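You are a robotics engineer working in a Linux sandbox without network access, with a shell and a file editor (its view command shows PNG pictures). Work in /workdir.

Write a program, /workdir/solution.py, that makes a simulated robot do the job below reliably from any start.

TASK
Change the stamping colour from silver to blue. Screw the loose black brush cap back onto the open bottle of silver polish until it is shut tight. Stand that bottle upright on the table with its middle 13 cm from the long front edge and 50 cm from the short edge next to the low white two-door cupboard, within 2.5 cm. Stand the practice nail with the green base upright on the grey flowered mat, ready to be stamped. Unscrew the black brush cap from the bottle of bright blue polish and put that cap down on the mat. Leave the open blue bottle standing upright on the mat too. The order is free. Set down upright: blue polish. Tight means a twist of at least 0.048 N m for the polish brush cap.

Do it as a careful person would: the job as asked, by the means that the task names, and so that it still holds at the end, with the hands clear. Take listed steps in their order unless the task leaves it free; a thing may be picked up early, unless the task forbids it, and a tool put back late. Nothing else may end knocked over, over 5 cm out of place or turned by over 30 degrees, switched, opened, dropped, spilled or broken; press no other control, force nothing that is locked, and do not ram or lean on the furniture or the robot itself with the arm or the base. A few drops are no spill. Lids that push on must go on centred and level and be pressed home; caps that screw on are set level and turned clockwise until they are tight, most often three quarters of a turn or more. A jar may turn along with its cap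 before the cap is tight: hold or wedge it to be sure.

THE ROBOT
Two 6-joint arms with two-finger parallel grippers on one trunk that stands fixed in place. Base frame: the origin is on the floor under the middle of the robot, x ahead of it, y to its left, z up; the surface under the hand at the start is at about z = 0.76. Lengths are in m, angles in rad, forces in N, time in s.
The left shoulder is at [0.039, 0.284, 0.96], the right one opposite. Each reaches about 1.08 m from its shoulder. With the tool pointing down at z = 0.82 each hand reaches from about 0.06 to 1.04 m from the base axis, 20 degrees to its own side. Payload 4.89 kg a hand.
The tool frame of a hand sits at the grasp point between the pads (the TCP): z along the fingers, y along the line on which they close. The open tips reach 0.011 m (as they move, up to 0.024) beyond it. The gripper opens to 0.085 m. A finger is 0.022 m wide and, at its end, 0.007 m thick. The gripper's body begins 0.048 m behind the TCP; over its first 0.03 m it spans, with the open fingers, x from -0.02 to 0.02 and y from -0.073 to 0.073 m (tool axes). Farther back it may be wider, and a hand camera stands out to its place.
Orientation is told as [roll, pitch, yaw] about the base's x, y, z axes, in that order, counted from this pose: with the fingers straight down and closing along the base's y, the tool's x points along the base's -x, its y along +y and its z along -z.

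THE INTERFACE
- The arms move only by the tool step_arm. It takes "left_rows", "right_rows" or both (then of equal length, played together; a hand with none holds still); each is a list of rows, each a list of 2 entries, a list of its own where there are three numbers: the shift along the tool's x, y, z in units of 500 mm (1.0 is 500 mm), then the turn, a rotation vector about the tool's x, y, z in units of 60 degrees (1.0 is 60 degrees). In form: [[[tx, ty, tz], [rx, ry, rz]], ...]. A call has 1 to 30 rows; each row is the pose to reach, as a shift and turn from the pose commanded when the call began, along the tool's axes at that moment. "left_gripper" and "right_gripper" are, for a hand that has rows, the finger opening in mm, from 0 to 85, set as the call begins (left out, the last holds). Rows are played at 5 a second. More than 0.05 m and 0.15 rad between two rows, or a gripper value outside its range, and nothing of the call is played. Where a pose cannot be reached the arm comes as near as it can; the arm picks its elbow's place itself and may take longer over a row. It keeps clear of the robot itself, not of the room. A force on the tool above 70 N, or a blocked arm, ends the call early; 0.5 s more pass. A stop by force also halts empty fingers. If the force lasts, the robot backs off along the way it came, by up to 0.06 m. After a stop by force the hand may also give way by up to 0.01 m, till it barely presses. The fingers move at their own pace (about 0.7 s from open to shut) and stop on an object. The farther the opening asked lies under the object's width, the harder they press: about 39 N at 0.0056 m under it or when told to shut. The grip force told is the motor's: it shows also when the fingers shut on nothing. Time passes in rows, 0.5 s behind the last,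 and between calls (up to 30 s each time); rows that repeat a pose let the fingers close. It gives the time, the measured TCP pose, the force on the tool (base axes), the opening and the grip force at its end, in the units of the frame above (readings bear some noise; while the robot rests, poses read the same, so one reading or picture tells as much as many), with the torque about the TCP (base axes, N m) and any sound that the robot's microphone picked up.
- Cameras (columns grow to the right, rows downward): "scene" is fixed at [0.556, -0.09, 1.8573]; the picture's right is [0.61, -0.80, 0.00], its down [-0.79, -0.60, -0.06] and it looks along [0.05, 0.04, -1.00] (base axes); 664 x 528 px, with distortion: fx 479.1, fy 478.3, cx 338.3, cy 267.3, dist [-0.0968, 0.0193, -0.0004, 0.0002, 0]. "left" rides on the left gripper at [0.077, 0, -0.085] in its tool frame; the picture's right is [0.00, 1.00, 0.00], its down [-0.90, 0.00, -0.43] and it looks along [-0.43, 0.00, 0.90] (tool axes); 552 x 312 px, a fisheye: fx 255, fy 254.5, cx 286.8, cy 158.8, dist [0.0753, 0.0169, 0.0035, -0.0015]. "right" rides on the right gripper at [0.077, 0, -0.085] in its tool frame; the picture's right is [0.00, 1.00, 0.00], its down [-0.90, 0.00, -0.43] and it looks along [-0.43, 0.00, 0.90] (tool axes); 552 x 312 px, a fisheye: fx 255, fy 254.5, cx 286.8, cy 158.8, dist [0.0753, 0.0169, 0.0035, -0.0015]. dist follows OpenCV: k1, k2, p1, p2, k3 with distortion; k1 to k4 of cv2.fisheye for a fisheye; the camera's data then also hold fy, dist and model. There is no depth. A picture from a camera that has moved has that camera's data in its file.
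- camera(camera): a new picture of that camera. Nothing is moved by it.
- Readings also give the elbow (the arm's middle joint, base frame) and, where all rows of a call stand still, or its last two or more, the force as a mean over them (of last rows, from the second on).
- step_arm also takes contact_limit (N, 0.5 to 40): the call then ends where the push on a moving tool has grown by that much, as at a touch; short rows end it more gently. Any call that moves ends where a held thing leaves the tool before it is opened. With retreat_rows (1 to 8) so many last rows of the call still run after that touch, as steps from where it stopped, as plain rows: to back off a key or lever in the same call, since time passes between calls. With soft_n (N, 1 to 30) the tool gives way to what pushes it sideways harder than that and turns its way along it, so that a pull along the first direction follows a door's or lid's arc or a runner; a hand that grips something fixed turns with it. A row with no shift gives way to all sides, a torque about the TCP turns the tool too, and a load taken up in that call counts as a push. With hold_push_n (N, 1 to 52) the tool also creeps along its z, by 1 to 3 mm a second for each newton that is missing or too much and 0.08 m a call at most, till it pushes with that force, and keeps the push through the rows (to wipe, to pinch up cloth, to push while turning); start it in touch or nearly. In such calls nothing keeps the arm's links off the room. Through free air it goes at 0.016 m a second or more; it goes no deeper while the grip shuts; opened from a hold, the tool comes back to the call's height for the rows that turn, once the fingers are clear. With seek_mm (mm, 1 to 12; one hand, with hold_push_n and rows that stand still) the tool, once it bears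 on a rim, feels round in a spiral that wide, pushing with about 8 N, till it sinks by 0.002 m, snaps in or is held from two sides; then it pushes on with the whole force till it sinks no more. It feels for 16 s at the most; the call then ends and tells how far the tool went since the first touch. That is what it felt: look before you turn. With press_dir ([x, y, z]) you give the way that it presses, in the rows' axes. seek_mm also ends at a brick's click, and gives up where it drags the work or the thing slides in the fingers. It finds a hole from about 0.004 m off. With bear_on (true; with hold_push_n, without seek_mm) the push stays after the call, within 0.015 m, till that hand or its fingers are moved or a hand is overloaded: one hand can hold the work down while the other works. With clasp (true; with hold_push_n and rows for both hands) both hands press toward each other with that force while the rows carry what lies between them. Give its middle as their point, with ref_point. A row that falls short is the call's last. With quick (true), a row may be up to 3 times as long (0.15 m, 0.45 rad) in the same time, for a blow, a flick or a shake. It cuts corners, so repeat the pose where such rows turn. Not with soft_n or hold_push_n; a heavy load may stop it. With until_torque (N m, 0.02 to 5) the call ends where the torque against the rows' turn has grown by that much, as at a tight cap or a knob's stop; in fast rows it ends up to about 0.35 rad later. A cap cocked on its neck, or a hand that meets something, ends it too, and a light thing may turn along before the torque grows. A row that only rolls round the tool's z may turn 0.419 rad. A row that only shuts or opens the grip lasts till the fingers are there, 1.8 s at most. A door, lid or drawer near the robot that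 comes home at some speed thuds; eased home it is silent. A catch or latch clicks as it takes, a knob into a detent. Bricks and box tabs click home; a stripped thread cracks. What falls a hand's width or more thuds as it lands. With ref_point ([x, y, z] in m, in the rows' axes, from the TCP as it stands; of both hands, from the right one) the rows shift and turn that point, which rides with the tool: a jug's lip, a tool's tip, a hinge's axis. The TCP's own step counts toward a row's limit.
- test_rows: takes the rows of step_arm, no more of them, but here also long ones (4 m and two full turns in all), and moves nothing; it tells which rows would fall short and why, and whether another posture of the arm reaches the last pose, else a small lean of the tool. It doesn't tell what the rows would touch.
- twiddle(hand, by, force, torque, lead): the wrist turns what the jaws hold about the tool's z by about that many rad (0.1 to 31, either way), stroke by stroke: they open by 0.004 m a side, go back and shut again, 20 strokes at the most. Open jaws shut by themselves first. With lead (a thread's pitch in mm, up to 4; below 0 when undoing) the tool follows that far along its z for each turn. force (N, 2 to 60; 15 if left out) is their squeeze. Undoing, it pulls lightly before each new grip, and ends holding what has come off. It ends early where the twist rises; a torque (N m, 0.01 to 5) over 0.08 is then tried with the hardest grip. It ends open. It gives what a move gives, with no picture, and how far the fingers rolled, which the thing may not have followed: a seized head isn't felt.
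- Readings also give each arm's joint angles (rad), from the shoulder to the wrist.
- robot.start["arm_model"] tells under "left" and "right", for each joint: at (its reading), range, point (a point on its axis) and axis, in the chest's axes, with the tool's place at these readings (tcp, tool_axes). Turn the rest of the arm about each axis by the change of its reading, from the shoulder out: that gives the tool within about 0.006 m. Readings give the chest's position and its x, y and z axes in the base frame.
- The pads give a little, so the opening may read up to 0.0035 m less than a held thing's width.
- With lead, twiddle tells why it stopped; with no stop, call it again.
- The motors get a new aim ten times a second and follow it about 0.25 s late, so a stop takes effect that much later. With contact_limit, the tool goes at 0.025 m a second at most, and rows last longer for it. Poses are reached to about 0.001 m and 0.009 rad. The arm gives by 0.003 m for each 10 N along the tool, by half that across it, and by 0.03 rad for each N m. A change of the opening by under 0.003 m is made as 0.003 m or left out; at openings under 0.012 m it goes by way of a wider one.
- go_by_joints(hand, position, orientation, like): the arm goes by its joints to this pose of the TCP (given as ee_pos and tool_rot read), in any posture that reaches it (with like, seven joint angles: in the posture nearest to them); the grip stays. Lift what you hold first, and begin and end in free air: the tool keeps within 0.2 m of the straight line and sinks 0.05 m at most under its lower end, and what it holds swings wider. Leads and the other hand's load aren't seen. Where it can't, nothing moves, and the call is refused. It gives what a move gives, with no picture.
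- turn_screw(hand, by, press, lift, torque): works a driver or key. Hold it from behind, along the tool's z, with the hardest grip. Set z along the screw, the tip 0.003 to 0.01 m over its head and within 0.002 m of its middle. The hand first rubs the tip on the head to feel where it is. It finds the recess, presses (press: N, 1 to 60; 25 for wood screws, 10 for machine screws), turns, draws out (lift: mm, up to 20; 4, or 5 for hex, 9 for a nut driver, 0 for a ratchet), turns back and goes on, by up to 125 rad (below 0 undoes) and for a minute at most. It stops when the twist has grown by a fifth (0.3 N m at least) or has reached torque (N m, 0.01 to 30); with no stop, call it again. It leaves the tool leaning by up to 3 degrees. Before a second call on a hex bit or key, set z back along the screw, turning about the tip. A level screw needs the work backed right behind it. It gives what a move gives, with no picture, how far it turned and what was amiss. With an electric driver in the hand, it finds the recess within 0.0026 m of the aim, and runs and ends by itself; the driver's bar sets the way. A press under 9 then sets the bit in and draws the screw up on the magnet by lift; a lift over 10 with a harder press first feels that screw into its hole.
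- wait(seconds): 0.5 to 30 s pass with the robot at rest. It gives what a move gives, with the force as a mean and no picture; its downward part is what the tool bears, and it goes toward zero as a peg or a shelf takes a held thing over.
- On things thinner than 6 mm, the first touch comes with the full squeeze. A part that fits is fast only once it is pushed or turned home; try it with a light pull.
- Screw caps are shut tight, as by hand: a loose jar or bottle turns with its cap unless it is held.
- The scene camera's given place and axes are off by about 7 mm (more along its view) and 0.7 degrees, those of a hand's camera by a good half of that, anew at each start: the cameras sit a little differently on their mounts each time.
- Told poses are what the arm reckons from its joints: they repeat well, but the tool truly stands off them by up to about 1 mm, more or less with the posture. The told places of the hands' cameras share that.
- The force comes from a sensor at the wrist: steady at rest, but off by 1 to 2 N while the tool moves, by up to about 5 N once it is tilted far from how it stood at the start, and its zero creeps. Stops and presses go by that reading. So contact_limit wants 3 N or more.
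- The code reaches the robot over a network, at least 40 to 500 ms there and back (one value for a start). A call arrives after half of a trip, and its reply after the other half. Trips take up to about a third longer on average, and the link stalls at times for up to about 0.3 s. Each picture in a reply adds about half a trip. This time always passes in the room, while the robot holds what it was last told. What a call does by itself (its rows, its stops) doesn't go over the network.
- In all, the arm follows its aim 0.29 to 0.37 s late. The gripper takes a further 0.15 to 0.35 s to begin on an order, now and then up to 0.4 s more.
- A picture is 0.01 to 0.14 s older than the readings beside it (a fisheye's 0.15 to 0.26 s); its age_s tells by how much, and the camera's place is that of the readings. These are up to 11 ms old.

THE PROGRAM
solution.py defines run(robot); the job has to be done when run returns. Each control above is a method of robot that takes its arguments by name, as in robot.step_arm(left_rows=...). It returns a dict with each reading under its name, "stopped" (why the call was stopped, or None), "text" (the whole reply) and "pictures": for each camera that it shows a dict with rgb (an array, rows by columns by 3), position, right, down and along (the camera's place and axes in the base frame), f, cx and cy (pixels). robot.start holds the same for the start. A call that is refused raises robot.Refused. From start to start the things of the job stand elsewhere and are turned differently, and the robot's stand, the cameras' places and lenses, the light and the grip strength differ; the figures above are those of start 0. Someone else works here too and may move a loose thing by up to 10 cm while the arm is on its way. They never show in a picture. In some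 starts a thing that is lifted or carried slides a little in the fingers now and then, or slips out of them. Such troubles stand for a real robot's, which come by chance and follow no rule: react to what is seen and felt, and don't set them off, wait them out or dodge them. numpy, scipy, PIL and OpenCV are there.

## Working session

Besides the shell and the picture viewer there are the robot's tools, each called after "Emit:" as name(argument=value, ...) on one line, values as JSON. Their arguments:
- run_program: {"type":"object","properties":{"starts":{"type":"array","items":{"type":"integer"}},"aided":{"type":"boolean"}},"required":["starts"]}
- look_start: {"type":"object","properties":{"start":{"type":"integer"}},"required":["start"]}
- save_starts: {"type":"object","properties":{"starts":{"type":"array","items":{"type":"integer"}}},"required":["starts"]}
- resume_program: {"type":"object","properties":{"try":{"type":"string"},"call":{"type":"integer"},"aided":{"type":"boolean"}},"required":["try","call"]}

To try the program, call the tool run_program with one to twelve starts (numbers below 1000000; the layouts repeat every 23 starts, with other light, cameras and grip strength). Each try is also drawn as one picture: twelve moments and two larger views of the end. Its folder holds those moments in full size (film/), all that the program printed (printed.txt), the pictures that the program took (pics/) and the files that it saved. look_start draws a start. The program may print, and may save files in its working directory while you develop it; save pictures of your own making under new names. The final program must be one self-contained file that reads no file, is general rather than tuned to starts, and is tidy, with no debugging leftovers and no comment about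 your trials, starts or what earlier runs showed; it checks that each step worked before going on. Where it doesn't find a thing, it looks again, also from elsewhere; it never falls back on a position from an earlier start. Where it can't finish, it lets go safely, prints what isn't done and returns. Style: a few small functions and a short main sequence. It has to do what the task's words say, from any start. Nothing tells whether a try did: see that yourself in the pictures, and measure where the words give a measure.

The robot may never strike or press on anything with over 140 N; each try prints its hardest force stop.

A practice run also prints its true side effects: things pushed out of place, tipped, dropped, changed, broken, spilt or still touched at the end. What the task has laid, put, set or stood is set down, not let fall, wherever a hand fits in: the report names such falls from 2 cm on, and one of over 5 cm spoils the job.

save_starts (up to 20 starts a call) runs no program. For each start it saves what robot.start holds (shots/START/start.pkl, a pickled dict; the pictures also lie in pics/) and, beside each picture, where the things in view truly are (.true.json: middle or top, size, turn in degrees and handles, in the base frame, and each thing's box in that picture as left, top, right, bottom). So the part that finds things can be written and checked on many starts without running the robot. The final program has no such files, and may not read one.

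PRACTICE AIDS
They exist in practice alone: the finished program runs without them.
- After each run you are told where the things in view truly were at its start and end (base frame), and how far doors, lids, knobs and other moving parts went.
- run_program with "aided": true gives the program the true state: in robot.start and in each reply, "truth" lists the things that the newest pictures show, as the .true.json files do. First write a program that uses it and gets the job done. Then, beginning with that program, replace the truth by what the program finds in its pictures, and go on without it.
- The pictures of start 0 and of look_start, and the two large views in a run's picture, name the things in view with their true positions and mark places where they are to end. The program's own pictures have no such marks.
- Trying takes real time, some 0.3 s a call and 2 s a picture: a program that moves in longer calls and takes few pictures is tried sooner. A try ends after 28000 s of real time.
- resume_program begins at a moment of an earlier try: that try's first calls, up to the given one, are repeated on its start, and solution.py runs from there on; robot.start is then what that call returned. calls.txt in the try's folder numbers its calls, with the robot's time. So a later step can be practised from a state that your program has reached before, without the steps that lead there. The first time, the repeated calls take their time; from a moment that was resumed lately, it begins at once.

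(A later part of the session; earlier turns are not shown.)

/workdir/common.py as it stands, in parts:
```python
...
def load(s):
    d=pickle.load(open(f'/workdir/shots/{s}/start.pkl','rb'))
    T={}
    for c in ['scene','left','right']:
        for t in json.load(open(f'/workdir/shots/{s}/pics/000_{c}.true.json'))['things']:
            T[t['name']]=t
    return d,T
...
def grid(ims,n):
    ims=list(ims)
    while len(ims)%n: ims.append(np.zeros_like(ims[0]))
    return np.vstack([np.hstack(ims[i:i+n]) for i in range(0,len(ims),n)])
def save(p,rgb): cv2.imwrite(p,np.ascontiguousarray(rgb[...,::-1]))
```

```bash
cd /workdir && ls && ls dev runs && cat dev/base.py && cat dev/e4.py && cat common.py
```

```text
common.py
dev
pics
runs
shots
solution.py
start0
view
dev:
base.py
e1.py
e2.py
e3.py
e4.py
kin.py
mont.py

runs:
003_start0
004_start0
005_start0
006_start23
007_start23
008_start23
009_start23
010_start23
011_start23
012_start23
013_start23
import numpy as np, cv2, time, json, pickle
from scipy.spatial.transform import Rotation as Rot
R0=np.diag([-1.,1,-1])
def rot(v): return Rot.from_rotvec(v).as_matrix()
def rv(R): return Rot.from_matrix(R).as_rotvec()
def ori(yaw,tilt=0):
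    "camera side points to azimuth yaw+180 for tilt 0; positive tilt swings the fingers toward the camera side (camera goes up)"
    return rot([0,0,np.radians(yaw)])@R0@rot([0,np.radians(tilt),0])
class B:
    def __init__(s,robot):
        s.r=robot; s.v=True; s.last=robot.start
    def pose(s,h):
        return np.array(s.last[h+'_ee_pos']), Rot.from_euler('xyz',s.last[h+'_tool_rot']).as_matrix()@R0
    def rows(s,h,p,R=None,step=0.04,ang=0.13,via=None):
        p0,Ra=s.pose(h); R=Ra if R is None else R
        d=Ra.T@(np.array(p)-p0); w=rv(Ra.T@R) if via is None else via
        n=int(max(1,np.ceil(np.linalg.norm(d)/step),np.ceil(np.linalg.norm(w)/ang)))
        return [[list(d*k/n/0.5),list(w*k/n/(np.pi/3))] for k in range(1,n+1)]
    def do(s,name,show=False,**kw):
        t=time.time()
        s.last=getattr(s.r,name)(**kw)
        if show: print(name,s.last['text'],list(s.last.get('pictures',{})),round(time.time()-t,2))
        return s.last
    def move(s,h,p,R=None,grip=None,step=0.04,ang=0.13,show=False,fine=False,**kw):
        for i in range(4):
            rows=s.rows(h,p,R,step,ang)
            a={h+'_rows':rows[:30]}
            if grip is not None: a[h+'_gripper']=grip
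            o=s.do('step_arm',show=show,**a,**kw)
            if o['stopped'] or len(rows)<=30: break
        if fine and not o['stopped']:
            for i in range(2):
                q,Rq=s.pose(h)
                if np.linalg.norm(q-p)<0.0003: break
                o=s.do('step_arm',**{h+'_rows':s.rows(h,p,R)})
        q,Rq=s.pose(h)
        if s.v: print('move',h,np.round(p,4),'err',np.round((q-p)*1000,1),np.round(np.linalg.norm(rv(Rq.T@R)),3) if R is not None else '','F',o[h+'_wrist_force'],o[h+'_wrist_torque'],'w',o[h+'_width'],o[h+'_grasp_force'],[l.replace('the force on the tool changed by as much as was asked; the commanded pose now lies on the row\'s line, as far along as the tool got','TOUCH') for l in o['text'].split('\n') if not l.startswith(('left_','right_','chest','time','left joints','right joints'))])
        return o
    def grip(s,h,w,n=1,**kw):
        o=s.do('step_arm',**{h+'_rows':[[[0,0,0],[0,0,0]]]*n,h+'_gripper':w},**kw)
        print('grip',h,w,'F',o[h+'_wrist_force'],o[h+'_wrist_torque'],'w',o[h+'_width'],o[h+'_grasp_force'],o['stopped'] or '')
        return o
    def pic(s,c):
        o=s.r.camera(camera=c); return o['pictures'][c]

    def tw(s,h,**kw):
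        o=s.do('twiddle',hand=h,**kw)
        print('twiddle',kw,o['stopped'],[l for l in o['text'].split('\n') if not l.startswith(('left_','right_','chest'))],o[h+'_ee_pos'],o[h+'_tool_rot'],o[h+'_wrist_force'],o[h+'_wrist_torque'],o[h+'_width'])
        return o
    def truth(s,c='scene'):
        o=s.r.camera(camera=c)
        for t in o.get('truth',[]):
            if any(k in t['name'] for k in ['silver','blue','green','cap']) and t['centre'][1]>-0.29 and t['centre'] not in ([0.65,-0.2,0.798],[0.65,-0.2,0.783],[0.915,0.208,0.777]): print('   T',t['name'],t['centre'],t['yaw'],t['tilt'])
Z=np.array([0,0,1.])
def run(robot):
    b=B(robot); b.v=False
    T={t['name']:t for t in robot.start['truth']}
    def both(x,y,z,yaw,tilt):
        rows={}
        for h,sg in (('left',1),('right',-1)):
            rows[h]=b.rows(h,[x,sg*y,z],ori(-sg*yaw,tilt))
        n=max(len(r) for r in rows.values())
        b.do('step_arm',**{h+'_rows':r+[r[-1]]*(n-len(r)) for h,r in rows.items()})
        for h in rows:
            p,R=b.pose(h); print(h,p); P.append((h,b.pic(h),p,R,b.last[h+'_width'],'survey'))
    P=[]
    both(0.50,0.25,1.02,0,0)
    both(0.66,0.18,0.98,0,0)
    both(0.82,0.16,0.96,0,-20)
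    both(0.80,0.16,0.92,80,-10)
    both(0.5,0.4,1.0,0,0)
    P.append(('scene',b.pic('scene'),None,None,None,'survey'))
    o=robot.camera(camera='scene'); T.update({t['name']:t for t in o['truth']})
    m=np.array(T['flowered work mat']['centre'])
    for name,h,c in [('silver',None,T['silver stamping polish']['centre']),('blue','right',T['blue stamping polish']['centre']),('cap','right',m+[-0.017,-0.019,0]),('nail','left',T['practice nail on the green stand']['centre'])]:
        c=np.array([c[0],c[1],0.76]); h=h or ('left' if c[1]>0 else 'right')
        tl=-20 if name in('cap','nail') else 0
        for yaw,z in ((0,0.16),(50,0.11),(-50,0.11)):
            R=ori(0,tl)@rot([0,0,-np.radians(yaw)])
            b.move(h,c-z*R[:,2],R); p,R=b.pose(h); P.append((h,b.pic(h),p,R,b.last[h+'_width'],name))
        b.move(h,[0.5,0.4 if h=='left' else -0.4,1.0],ori(0))
    pickle.dump((P,T),open('data.pkl','wb'))
import numpy as np, cv2, json, pickle
def project(cam, P):
    P=np.asarray(P,float); d=P-np.asarray(cam['position'])
    x=d@np.asarray(cam['right']); y=d@np.asarray(cam['down']); z=d@np.asarray(cam['along'])
    k=np.asarray(cam['dist'])
    if cam['model']=='fisheye':
        r=np.hypot(x,y); th=np.arctan2(r,z); t2=th*th
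        td=th*(1+t2*(k[0]+t2*(k[1]+t2*(k[2]+t2*k[3]))))
        s=td/np.maximum(r,1e-9); u=x*s; v=y*s
    else:
        a=x/z;b=y/z;r2=a*a+b*b; g=1+r2*(k[0]+r2*(k[1]+r2*k[4]))
        u=a*g+2*k[2]*a*b+k[3]*(r2+2*a*a); v=b*g+k[2]*(r2+2*b*b)+2*k[3]*a*b
    return np.stack([cam['cx']+cam['f']*u,cam['cy']+cam['fy']*v],-1)
def top(cam,x0,x1,y0,y1,z,res):
    xs=np.arange(x1,x0,-res); ys=np.arange(y1,y0,-res)
    X,Y=np.meshgrid(xs,ys,indexing='ij')
    uv=project(cam,np.stack([X,Y,np.full_like(X,z)],-1)).astype(np.float32)
    return cv2.remap(cam['rgb'],uv[...,0],uv[...,1],cv2.INTER_CUBIC)
def load(s):
    d=pickle.load(open(f'/workdir/shots/{s}/start.pkl','rb'))
    T={}
    for c in ['scene','left','right']:
        for t in json.load(open(f'/workdir/shots/{s}/pics/000_{c}.true.json'))['things']:
            T[t['name']]=t
    return d,T
def loadpic(p):
    c=json.load(open(p[:-4]+'.json')); c['rgb']=cv2.imread(p)[...,::-1].copy()
    for k in ['position','right','down','along','dist']: c[k]=np.array(c[k])
    return c
def grid(ims,n):
    ims=list(ims)
    while len(ims)%n: ims.append(np.zeros_like(ims[0]))
    return np.vstack([np.hstack(ims[i:i+n]) for i in range(0,len(ims),n)])
def save(p,rgb): cv2.imwrite(p,np.ascontiguousarray(rgb[...,::-1]))
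```

View /workdir/start0/pics/000_scene.png

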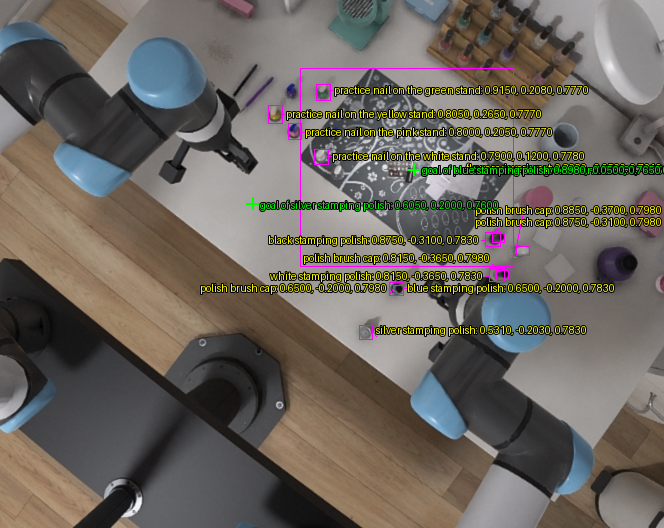

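Emit:
run_program(starts=[1,2,3,4,5,6], aided=true)

```text
start 1: the program ran to its end; ended at 70 s after 45 calls; force stops 0; side effects: none; picture: runs/014_start1/film.png
truly, at the start (base frame, m): silver stamping polish middle [0.725, -0.004, 0.783], turned -108.0 degrees; table front strip top [0.655, -0.1, 0.76], turned -90.0 degrees; practice nail on the green stand middle [0.977, 0.16, 0.777], turned 42.0 degrees; flowered work mat middle [0.948, -0.1, 0.761], turned -90.0 degrees; blue stamping polish middle [0.7, -0.25, 0.783], turned -90.0 degrees; polish brush cap middle [0.7, -0.25, 0.798], turned -90.0 degrees; polish brush cap middle [0.865, -0.415, 0.798], turned -101.0 degrees; sticky roll middle [0.74, 0.349, 0.783], turned to -0.0 degrees (shut 0.0, open 360.0); polish brush cap middle [0.925, -0.36, 0.798], turned -87.0 degrees; white stamping polish middle [0.865, -0.415, 0.783], turned -101.0 degrees; polish brush cap middle [0.87, -0.48, 0.798], turned -59.0 degrees; practice nail on the white stand middle [0.84, 0.07, 0.778], turned -95.0 degrees; practice nail on the pink stand middle [0.85, 0.155, 0.777], turned -86.0 degrees; practice nail on the grey stand middle [0.833, 0.015, 0.778], turned -78.0 degrees; polish brush cap middle [0.935, -0.42, 0.798], turned -73.0 degrees; black stamping polish middle [0.925, -0.36, 0.783], turned -87.0 degrees
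truly, at the end (base frame, m): silver stamping polish middle [0.725, -0.004, 0.783], turned -108.0 degrees; table front strip top [0.655, -0.1, 0.76], turned -90.0 degrees; practice nail on the green stand middle [0.977, 0.16, 0.777], turned 42.0 degrees; flowered work mat middle [0.948, -0.1, 0.761], turned -90.0 degrees; blue stamping polish middle [0.7, -0.25, 0.783], turned -90.0 degrees; polish brush cap middle [0.7, -0.25, 0.798], turned -90.0 degrees; lint roller middle [0.74, 0.4, 0.783], turned -90.0 degrees; sticky roll middle [0.74, 0.349, 0.783], turned to -0.0 degrees (shut 0.0, open 360.0); polish brush cap middle [0.865, -0.415, 0.798], turned -101.0 degrees; polish brush cap middle [0.87, -0.48, 0.798], turned -59.0 degrees; white stamping polish middle [0.865, -0.415, 0.783], turned -101.0 degrees; gel polish bottle middle [0.87, -0.48, 0.783], turned -59.0 degrees
truly, parts that move: sticky roll turns from 0 (shut) to 360 (open) degrees: -0 at the start, -0 to -0 on the way, -0 at the end; jelly stamper head slides from 0 (shut) to 4 (open) mm: -0 at the start, -0 to -0 on the way, -0 at the end; dryer fan turns from 0 (shut) to 360 (open) degrees: 0 at the start, 0 to 0 on the way, 0 at the end
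left [0.4998 0.2501 1.0202]
right [ 0.4995 -0.2501  1.0196]
left [0.6601 0.1794 0.9799]
right [ 0.6602 -0.1793  0.9806]
left [0.82   0.1611 0.9603]
right [ 0.8201 -0.1599  0.9593]
left [0.7999 0.1595 0.919 ]
right [ 0.8007 -0.1604  0.9197]
left [0.4996 0.3997 0.9986]
right [ 0.4997 -0.4005  0.9991]

start 2: the program ran to its end; ended at 68 s after 45 calls; force stops 0; side effects: none; picture: runs/014_start2/film.png
truly, at the start (base frame, m): silver stamping polish middle [0.671, 0.042, 0.783], turned -18.0 degrees; table front strip top [0.655, -0.1, 0.76], turned -90.0 degrees; practice nail on the green stand middle [0.965, 0.158, 0.777], turned -90.0 degrees; flowered work mat middle [0.948, -0.1, 0.761], turned -90.0 degrees; blue stamping polish middle [0.7, -0.25, 0.783], turned -90.0 degrees; sticky roll middle [0.74, 0.349, 0.783], turned to -0.0 degrees (shut 0.0, open 360.0); polish brush cap middle [0.7, -0.25, 0.798], turned -90.0 degrees; lint roller middle [0.74, 0.4, 0.783], turned -90.0 degrees; polish brush cap middle [0.865, -0.415, 0.798], turned -101.0 degrees; polish brush cap middle [0.87, -0.48, 0.798], turned -59.0 degrees; practice nail on the yellow stand middle [0.855, 0.215, 0.777], turned -68.0 degrees; practice nail on the pink stand middle [0.85, 0.155, 0.777], turned -86.0 degrees; dotting tool middle [0.862, 0.28, 0.764], turned -4.0 degrees; clean-up brush middle [0.864, 0.323, 0.764], turned 3.0 degrees; white stamping polish middle [0.865, -0.415, 0.783], turned -101.0 degrees; polish brush cap middle [0.925, -0.36, 0.798], turned -87.0 degrees
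truly, at the end (base frame, m): silver stamping polish middle [0.671, 0.042, 0.783], turned -18.0 degrees; table front strip top [0.655, -0.1, 0.76], turned -90.0 degrees; practice nail on the green stand middle [0.965, 0.158, 0.777], turned -90.0 degrees; flowered work mat middle [0.948, -0.1, 0.761], turned -90.0 degrees; blue stamping polish middle [0.7, -0.25, 0.783], turned -90.0 degrees; polish brush cap middle [0.7, -0.25, 0.798], turned -90.0 degrees; lint roller middle [0.74, 0.4, 0.783], turned -90.0 degrees; sticky roll middle [0.74, 0.349, 0.783], turned to -0.0 degrees (shut 0.0, open 360.0); polish brush cap middle [0.865, -0.415, 0.798], turned -101.0 degrees; polish brush cap middle [0.87, -0.48, 0.798], turned -59.0 degrees; white stamping polish middle [0.865, -0.415, 0.783], turned -101.0 degrees; gel polish bottle middle [0.87, -0.48, 0.783], turned -59.0 degrees
truly, parts that move: sticky roll turns from 0 (shut) to 360 (open) degrees: -0 at the start, -0 to -0 on the way, -0 at the end; jelly stamper head slides from 0 (shut) to 4 (open) mm: -0 at the start, -0 to -0 on the way, -0 at the end; dryer fan turns from 0 (shut) to 360 (open) degrees: 0 at the start, 0 to 0 on the way, 0 at the end
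left [0.5    0.2497 1.0197]
right [ 0.4994 -0.2498  1.0199]
left [0.6594 0.1798 0.9808]
right [ 0.6603 -0.1797  0.9802]
left [0.8205 0.1609 0.9612]
right [ 0.8192 -0.1602  0.9606]
left [0.8004 0.1599 0.9197]
right [ 0.8009 -0.1602  0.9199]
left [0.4998 0.3999 0.9993]
right [ 0.4994 -0.3994  0.9992]

start 3: the program ran to its end; ended at 73 s after 45 calls; force stops 0; side effects: none; picture: runs/014_start3/film.png
truly, at the start (base frame, m): silver stamping polish middle [0.572, 0.232, 0.783], turned -7.0 degrees; table front strip top [0.605, 0.0, 0.76], turned -90.0 degrees; practice nail on the green stand middle [0.913, 0.247, 0.777], turned 20.0 degrees; flowered work mat middle [0.898, 0.0, 0.761], turned -90.0 degrees; blue stamping polish middle [0.65, -0.15, 0.783], turned -90.0 degrees; polish brush cap middle [0.65, -0.15, 0.798], turned -90.0 degrees; sticky roll middle [0.69, 0.449, 0.783], turned to -0.0 degrees (shut 0.0, open 360.0); lint roller middle [0.69, 0.5, 0.783], turned -90.0 degrees; practice nail on the pink stand middle [0.8, 0.255, 0.777], turned -86.0 degrees; practice nail on the yellow stand middle [0.805, 0.315, 0.777], turned -68.0 degrees; practice nail on the white stand middle [0.79, 0.17, 0.778], turned -95.0 degrees; polish brush cap middle [0.815, -0.315, 0.798], turned -101.0 degrees; dotting tool middle [0.812, 0.38, 0.764], turned -4.0 degrees; practice nail on the grey stand middle [0.783, 0.115, 0.778], turned -78.0 degrees; clean-up brush middle [0.815, 0.423, 0.764], turned 3.0 degrees; practice nail on the black stand middle [0.85, 0.175, 0.778], turned -104.0 degrees
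truly, at the end (base frame, m): silver stamping polish middle [0.572, 0.232, 0.783], turned -7.0 degrees; table front strip top [0.605, 0.0, 0.76], turned -90.0 degrees; practice nail on the green stand middle [0.913, 0.247, 0.777], turned 20.0 degrees; flowered work mat middle [0.898, 0.0, 0.761], turned -90.0 degrees; blue stamping polish middle [0.65, -0.15, 0.783], turned -90.0 degrees; sticky roll middle [0.69, 0.449, 0.783], turned to -0.0 degrees (shut 0.0, open 360.0); lint roller middle [0.69, 0.5, 0.783], turned -90.0 degrees; polish brush cap middle [0.65, -0.15, 0.798], turned -90.0 degrees; polish brush cap middle [0.82, -0.38, 0.798], turned -59.0 degrees; polish brush cap middle [0.815, -0.315, 0.798], turned -101.0 degrees; gel polish bottle middle [0.82, -0.38, 0.783], turned -59.0 degrees; practice nail on the yellow stand middle [0.805, 0.315, 0.777], turned -68.0 degrees; white stamping polish middle [0.815, -0.315, 0.783], turned -101.0 degrees; dotting tool middle [0.812, 0.38, 0.764], turned -4.0 degrees; clean-up brush middle [0.815, 0.423, 0.764], turned 3.0 degrees; practice nail on the pink stand middle [0.8, 0.255, 0.777], turned -86.0 degrees
truly, parts that move: sticky roll turns from 0 (shut) to 360 (open) degrees: -0 at the start, -0 to -0 on the way, -0 at the end; jelly stamper head slides from 0 (shut) to 4 (open) mm: -0 at the start, -0 to -0 on the way, -0 at the end; dryer fan turns from 0 (shut) to 360 (open) degrees: 0 at the start, 0 to 0 on the way, 0 at the end
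left [0.5    0.25   1.0197]
right [ 0.5    -0.2505  1.0196]
left [0.6595 0.1795 0.9802]
right [ 0.6598 -0.1793  0.9802]
left [0.8202 0.1608 0.9597]
right [ 0.8195 -0.1596  0.961 ]
left [0.8002 0.1596 0.92  ]
right [ 0.801  -0.1609  0.9185]
left [0.4999 0.3995 0.9999]
right [ 0.5002 -0.3994  1.0016]

start 4: the program ran to its end; ended at 64 s after 45 calls; force stops 0; side effects: none; picture: runs/014_start4/film.png
truly, at the start (base frame, m): silver stamping polish middle [0.461, 0.043, 0.783], turned 171.0 degrees; table front strip top [0.555, -0.1, 0.76], turned -90.0 degrees; practice nail on the green stand middle [0.87, 0.148, 0.777], turned 130.0 degrees; flowered work mat middle [0.848, -0.1, 0.761], turned -90.0 degrees; blue stamping polish middle [0.6, -0.25, 0.783], turned -90.0 degrees; polish brush cap middle [0.6, -0.25, 0.798], turned -90.0 degrees; polish brush cap middle [0.765, -0.415, 0.798], turned -101.0 degrees; polish brush cap middle [0.825, -0.36, 0.798], turned -87.0 degrees; polish brush cap middle [0.77, -0.48, 0.798], turned -59.0 degrees; white stamping polish middle [0.765, -0.415, 0.783], turned -101.0 degrees; sticky roll middle [0.64, 0.349, 0.783], turned to -0.0 degrees (shut 0.0, open 360.0); polish brush cap middle [0.835, -0.42, 0.798], turned -73.0 degrees; practice nail on the pink stand middle [0.75, 0.155, 0.777], turned -86.0 degrees; practice nail on the white stand middle [0.74, 0.07, 0.778], turned -95.0 degrees; black stamping polish middle [0.825, -0.36, 0.783], turned -87.0 degrees; practice nail on the yellow stand middle [0.755, 0.215, 0.777], turned -68.0 degrees
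truly, at the end (base frame, m): silver stamping polish middle [0.461, 0.043, 0.783], turned 171.0 degrees; table front strip top [0.555, -0.1, 0.76], turned -90.0 degrees; practice nail on the green stand middle [0.87, 0.148, 0.777], turned 130.0 degrees; flowered work mat middle [0.848, -0.1, 0.761], turned -90.0 degrees; blue stamping polish middle [0.6, -0.25, 0.783], turned -90.0 degrees; lint roller middle [0.64, 0.4, 0.783], turned -90.0 degrees; polish brush cap middle [0.6, -0.25, 0.798], turned -90.0 degrees; sticky roll middle [0.64, 0.349, 0.783], turned to -0.0 degrees (shut 0.0, open 360.0); polish brush cap middle [0.765, -0.415, 0.798], turned -101.0 degrees; polish brush cap middle [0.77, -0.48, 0.798], turned -59.0 degrees; white stamping polish middle [0.765, -0.415, 0.783], turned -101.0 degrees; gel polish bottle middle [0.77, -0.48, 0.783], turned -59.0 degrees; clean-up brush middle [0.764, 0.323, 0.764], turned 3.0 degrees; polish brush cap middle [0.825, -0.36, 0.798], turned -87.0 degrees; dotting tool middle [0.762, 0.28, 0.764], turned -4.0 degrees; polish brush cap middle [0.835, -0.42, 0.798], turned -73.0 degrees
truly, parts that move: sticky roll turns from 0 (shut) to 360 (open) degrees: -0 at the start, -0 to -0 on the way, -0 at the end; jelly stamper head slides from 0 (shut) to 4 (open) mm: -0 at the start, -0 to -0 on the way, -0 at the end; dryer fan turns from 0 (shut) to 360 (open) degrees: 0 at the start, 0 to 0 on the way, 0 at the end
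left [0.4997 0.2506 1.0198]
right [ 0.5002 -0.2496  1.02  ]
left [0.6604 0.1789 0.9798]
right [ 0.6602 -0.1799  0.9799]
left [0.8198 0.1605 0.9601]
right [ 0.8196 -0.1603  0.9604]
left [0.8003 0.1597 0.9197]
right [ 0.8    -0.1602  0.9196]
left [0.4987 0.3996 0.9991]
right [ 0.5001 -0.3992  1.0007]

start 5: the program ran to its end; ended at 70 s after 45 calls; force stops 0; side effects: none; picture: runs/014_start5/film.png
truly, at the start (base frame, m): silver stamping polish middle [0.564, -0.139, 0.783], turned 8.0 degrees; table front strip top [0.655, -0.05, 0.76], turned -90.0 degrees; practice nail on the green stand middle [0.965, 0.198, 0.777], turned -100.0 degrees; flowered work mat middle [0.948, -0.05, 0.761], turned -90.0 degrees; blue stamping polish middle [0.7, -0.2, 0.783], turned -90.0 degrees; sticky roll middle [0.74, 0.399, 0.783], turned to -0.0 degrees (shut 0.0, open 360.0); polish brush cap middle [0.7, -0.2, 0.798], turned -90.0 degrees; practice nail on the yellow stand middle [0.855, 0.265, 0.777], turned -68.0 degrees; practice nail on the pink stand middle [0.85, 0.205, 0.777], turned -86.0 degrees; lint roller middle [0.74, 0.451, 0.783], turned -90.0 degrees; practice nail on the white stand middle [0.84, 0.12, 0.778], turned -95.0 degrees; dotting tool middle [0.862, 0.331, 0.764], turned -4.0 degrees; clean-up brush middle [0.864, 0.373, 0.764], turned 3.0 degrees; practice nail on the grey stand middle [0.833, 0.065, 0.778], turned -78.0 degrees; practice nail on the purple stand middle [0.922, 0.268, 0.777], turned -98.0 degrees; practice nail on the black stand middle [0.9, 0.125, 0.778], turned -104.0 degrees
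truly, at the end (base frame, m): silver stamping polish middle [0.564, -0.139, 0.783], turned 8.0 degrees; table front strip top [0.655, -0.05, 0.76], turned -90.0 degrees; practice nail on the green stand middle [0.965, 0.198, 0.777], turned -100.0 degrees; flowered work mat middle [0.948, -0.05, 0.761], turned -90.0 degrees; blue stamping polish middle [0.7, -0.2, 0.783], turned -90.0 degrees; sticky roll middle [0.74, 0.399, 0.783], turned to -0.0 degrees (shut 0.0, open 360.0); lint roller middle [0.74, 0.451, 0.783], turned -90.0 degrees; polish brush cap middle [0.7, -0.2, 0.798], turned -90.0 degrees; polish brush cap middle [0.865, -0.365, 0.798], turned -101.0 degrees; polish brush cap middle [0.87, -0.43, 0.798], turned -59.0 degrees; white stamping polish middle [0.865, -0.365, 0.783], turned -101.0 degrees; gel polish bottle middle [0.87, -0.43, 0.783], turned -59.0 degrees; practice nail on the yellow stand middle [0.855, 0.265, 0.777], turned -68.0 degrees; clean-up brush middle [0.864, 0.373, 0.764], turned 3.0 degrees
truly, parts that move: sticky roll turns from 0 (shut) to 360 (open) degrees: -0 at the start, -0 to -0 on the way, -0 at the end; jelly stamper head slides from 0 (shut) to 4 (open) mm: -0 at the start, -0 to -0 on the way, -0 at the end; dryer fan turns from 0 (shut) to 360 (open) degrees: 0 at the start, 0 to 0 on the way, 0 at the end
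left [0.4997 0.2505 1.0193]
right [ 0.4999 -0.2498  1.0198]
left [0.6602 0.1793 0.9797]
right [ 0.66   -0.18    0.9799]
left [0.8202 0.1602 0.9598]
right [ 0.8202 -0.1603  0.96  ]
left [0.7995 0.1596 0.9203]
right [ 0.7999 -0.1601  0.9205]
left [0.4998 0.4005 0.9989]
right [ 0.4985 -0.399   0.9993]

start 6: the program ran to its end; ended at 84 s after 45 calls; force stops 0; side effects: none; picture: runs/014_start6/film.png
truly, at the start (base frame, m): silver stamping polish middle [0.576, 0.198, 0.783], turned -132.0 degrees; table front strip top [0.605, 0.0, 0.76], turned -90.0 degrees; practice nail on the green stand middle [0.912, 0.247, 0.777], turned 76.0 degrees; flowered work mat middle [0.898, 0.0, 0.761], turned -90.0 degrees; blue stamping polish middle [0.65, -0.15, 0.783], turned -90.0 degrees; polish brush cap middle [0.65, -0.15, 0.798], turned -90.0 degrees; polish brush cap middle [0.815, -0.315, 0.798], turned -101.0 degrees; polish brush cap middle [0.875, -0.26, 0.798], turned -87.0 degrees; polish brush cap middle [0.82, -0.38, 0.798], turned -59.0 degrees; white stamping polish middle [0.815, -0.315, 0.783], turned -101.0 degrees; polish brush cap middle [0.885, -0.32, 0.798], turned -73.0 degrees; black stamping polish middle [0.875, -0.26, 0.783], turned -87.0 degrees; gel polish bottle middle [0.82, -0.38, 0.783], turned -59.0 degrees; top coat bottle middle [0.885, -0.32, 0.783], turned -73.0 degrees; dispenser lid middle [0.988, -0.275, 0.858], turned to 0.0 degrees (shut 0.0, open 125.0); scraper card middle [0.899, -0.089, 0.762], turned -93.0 degrees
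truly, at the end (base frame, m): silver stamping polish middle [0.576, 0.198, 0.783], turned -132.0 degrees; table front strip top [0.605, 0.0, 0.76], turned -90.0 degrees; practice nail on the green stand middle [0.912, 0.247, 0.777], turned 76.0 degrees; flowered work mat middle [0.898, 0.0, 0.761], turned -90.0 degrees; blue stamping polish middle [0.65, -0.15, 0.783], turned -90.0 degrees; sticky roll middle [0.69, 0.449, 0.783], turned to -0.0 degrees (shut 0.0, open 360.0); lint roller middle [0.69, 0.5, 0.783], turned -90.0 degrees; polish brush cap middle [0.65, -0.15, 0.798], turned -90.0 degrees; polish brush cap middle [0.82, -0.38, 0.798], turned -59.0 degrees; polish brush cap middle [0.815, -0.315, 0.798], turned -101.0 degrees; practice nail on the yellow stand middle [0.805, 0.315, 0.777], turned -68.0 degrees; gel polish bottle middle [0.82, -0.38, 0.783], turned -59.0 degrees; white stamping polish middle [0.815, -0.315, 0.783], turned -101.0 degrees; dotting tool middle [0.812, 0.38, 0.764], turned -4.0 degrees; clean-up brush middle [0.815, 0.423, 0.764], turned 3.0 degrees; practice nail on the pink stand middle [0.8, 0.255, 0.777], turned -86.0 degrees
truly, parts that move: dispenser lid turns from 0 (shut) to 125 (open) degrees: 0 at the start, 0 to 0 on the way, 0 at the end; sticky roll turns from 0 (shut) to 360 (open) degrees: -0 at the start, -0 to -0 on the way, -0 at the end; jelly stamper head slides from 0 (shut) to 4 (open) mm: -0 at the start, -0 to -0 on the way, -0 at the end; dryer fan turns from 0 (shut) to 360 (open) degrees: 0 at the start, 0 to 0 on the way, 0 at the end
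left [0.4998 0.2498 1.0199]
right [ 0.5001 -0.25    1.0197]
left [0.66   0.1796 0.9804]
right [ 0.6595 -0.1797  0.9806]
left [0.82   0.1613 0.9605]
right [ 0.8196 -0.1599  0.9605]
left [0.8003 0.1591 0.9191]
right [ 0.8008 -0.1599  0.919 ]
left [0.499  0.3997 0.9999]
right [ 0.4989 -0.4001  0.9991]
```

```bash
cd /workdir && ls runs/014_start1 runs/014_start1/pics | head -60 && python3 -c "
import pickle,numpy as np,cv2
from common import *
P,T=pickle.load(open('runs/014_start1/data.pkl','rb'))
for p in P: print(p[0],p[5],None if p[2] is None else p[2].round(3),p[1].get('age_s'))
ims=[p[1]['rgb'] for p in P if p[0]!='scene']
save('view/a.png',grid(ims[:10],2))
save('view/b.png',grid(ims[10:],3))
print(list(T))
"
```

```text
runs/014_start1:
calls.txt
data.pkl
film
film.png
pics
printed.txt
solution.py

runs/014_start1/pics:
000_left.json
000_left.png
000_right.json
000_right.png
000_scene.json
000_scene.png
002_left.json
002_left.png
003_right.json
003_right.png
005_left.json
005_left.png
006_right.json
006_right.png
009_left.json
009_left.png
010_right.json
010_right.png
012_left.json
012_left.png
013_right.json
013_right.png
016_left.json
016_left.png
017_right.json
017_right.png
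018_scene.json
018_scene.png
019_scene.json
019_scene.png
021_right.json
021_right.png
024_right.json
024_right.png
026_right.json
026_right.png
030_right.json
030_right.png
032_right.json
032_right.png
035_right.json
035_right.png
039_right.json
039_right.png
041_right.json
041_right.png
044_right.json
044_right.png
048_left.json
048_left.png
left survey [0.5  0.25 1.02] 0.23
right survey [ 0.5  -0.25  1.02] 0.236
left survey [0.66  0.179 0.98 ] 0.238
right survey [ 0.66  -0.179  0.981] 0.235
left survey [0.82  0.161 0.96 ] 0.253
right survey [ 0.82  -0.16   0.959] 0.226
left survey [0.8   0.16  0.919] 0.245
right survey [ 0.801 -0.16   0.92 ] 0.231
left survey [0.5   0.4   0.999] 0.24
right survey [ 0.5   -0.4    0.999] 0.246
scene survey None 0.041
right silver [ 0.724 -0.004  0.92 ] 0.226
right silver [ 0.726 -0.004  0.869] 0.247
right silver [ 0.725 -0.004  0.871] 0.227
right blue [ 0.701 -0.25   0.919] 0.233
right blue [ 0.7   -0.251  0.87 ] 0.23
right blue [ 0.7  -0.25  0.87] 0.221
right cap [ 0.877 -0.12   0.91 ] 0.237
right cap [ 0.893 -0.118  0.863] 0.214
right cap [ 0.893 -0.118  0.863] 0.241
left nail [0.922 0.161 0.911] 0.237
left nail [0.94  0.16  0.864] 0.254
left nail [0.94  0.161 0.864] 0.248
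['silver stamping polish', 'table front strip', 'practice nail on the green stand', 'flowered work mat', 'blue stamping polish', 'polish brush cap', 'sticky roll', 'white stamping polish', 'practice nail on the white stand', 'practice nail on the pink stand', 'practice nail on the grey stand', 'black stamping polish', 'lint roller', 'gel polish bottle']
```

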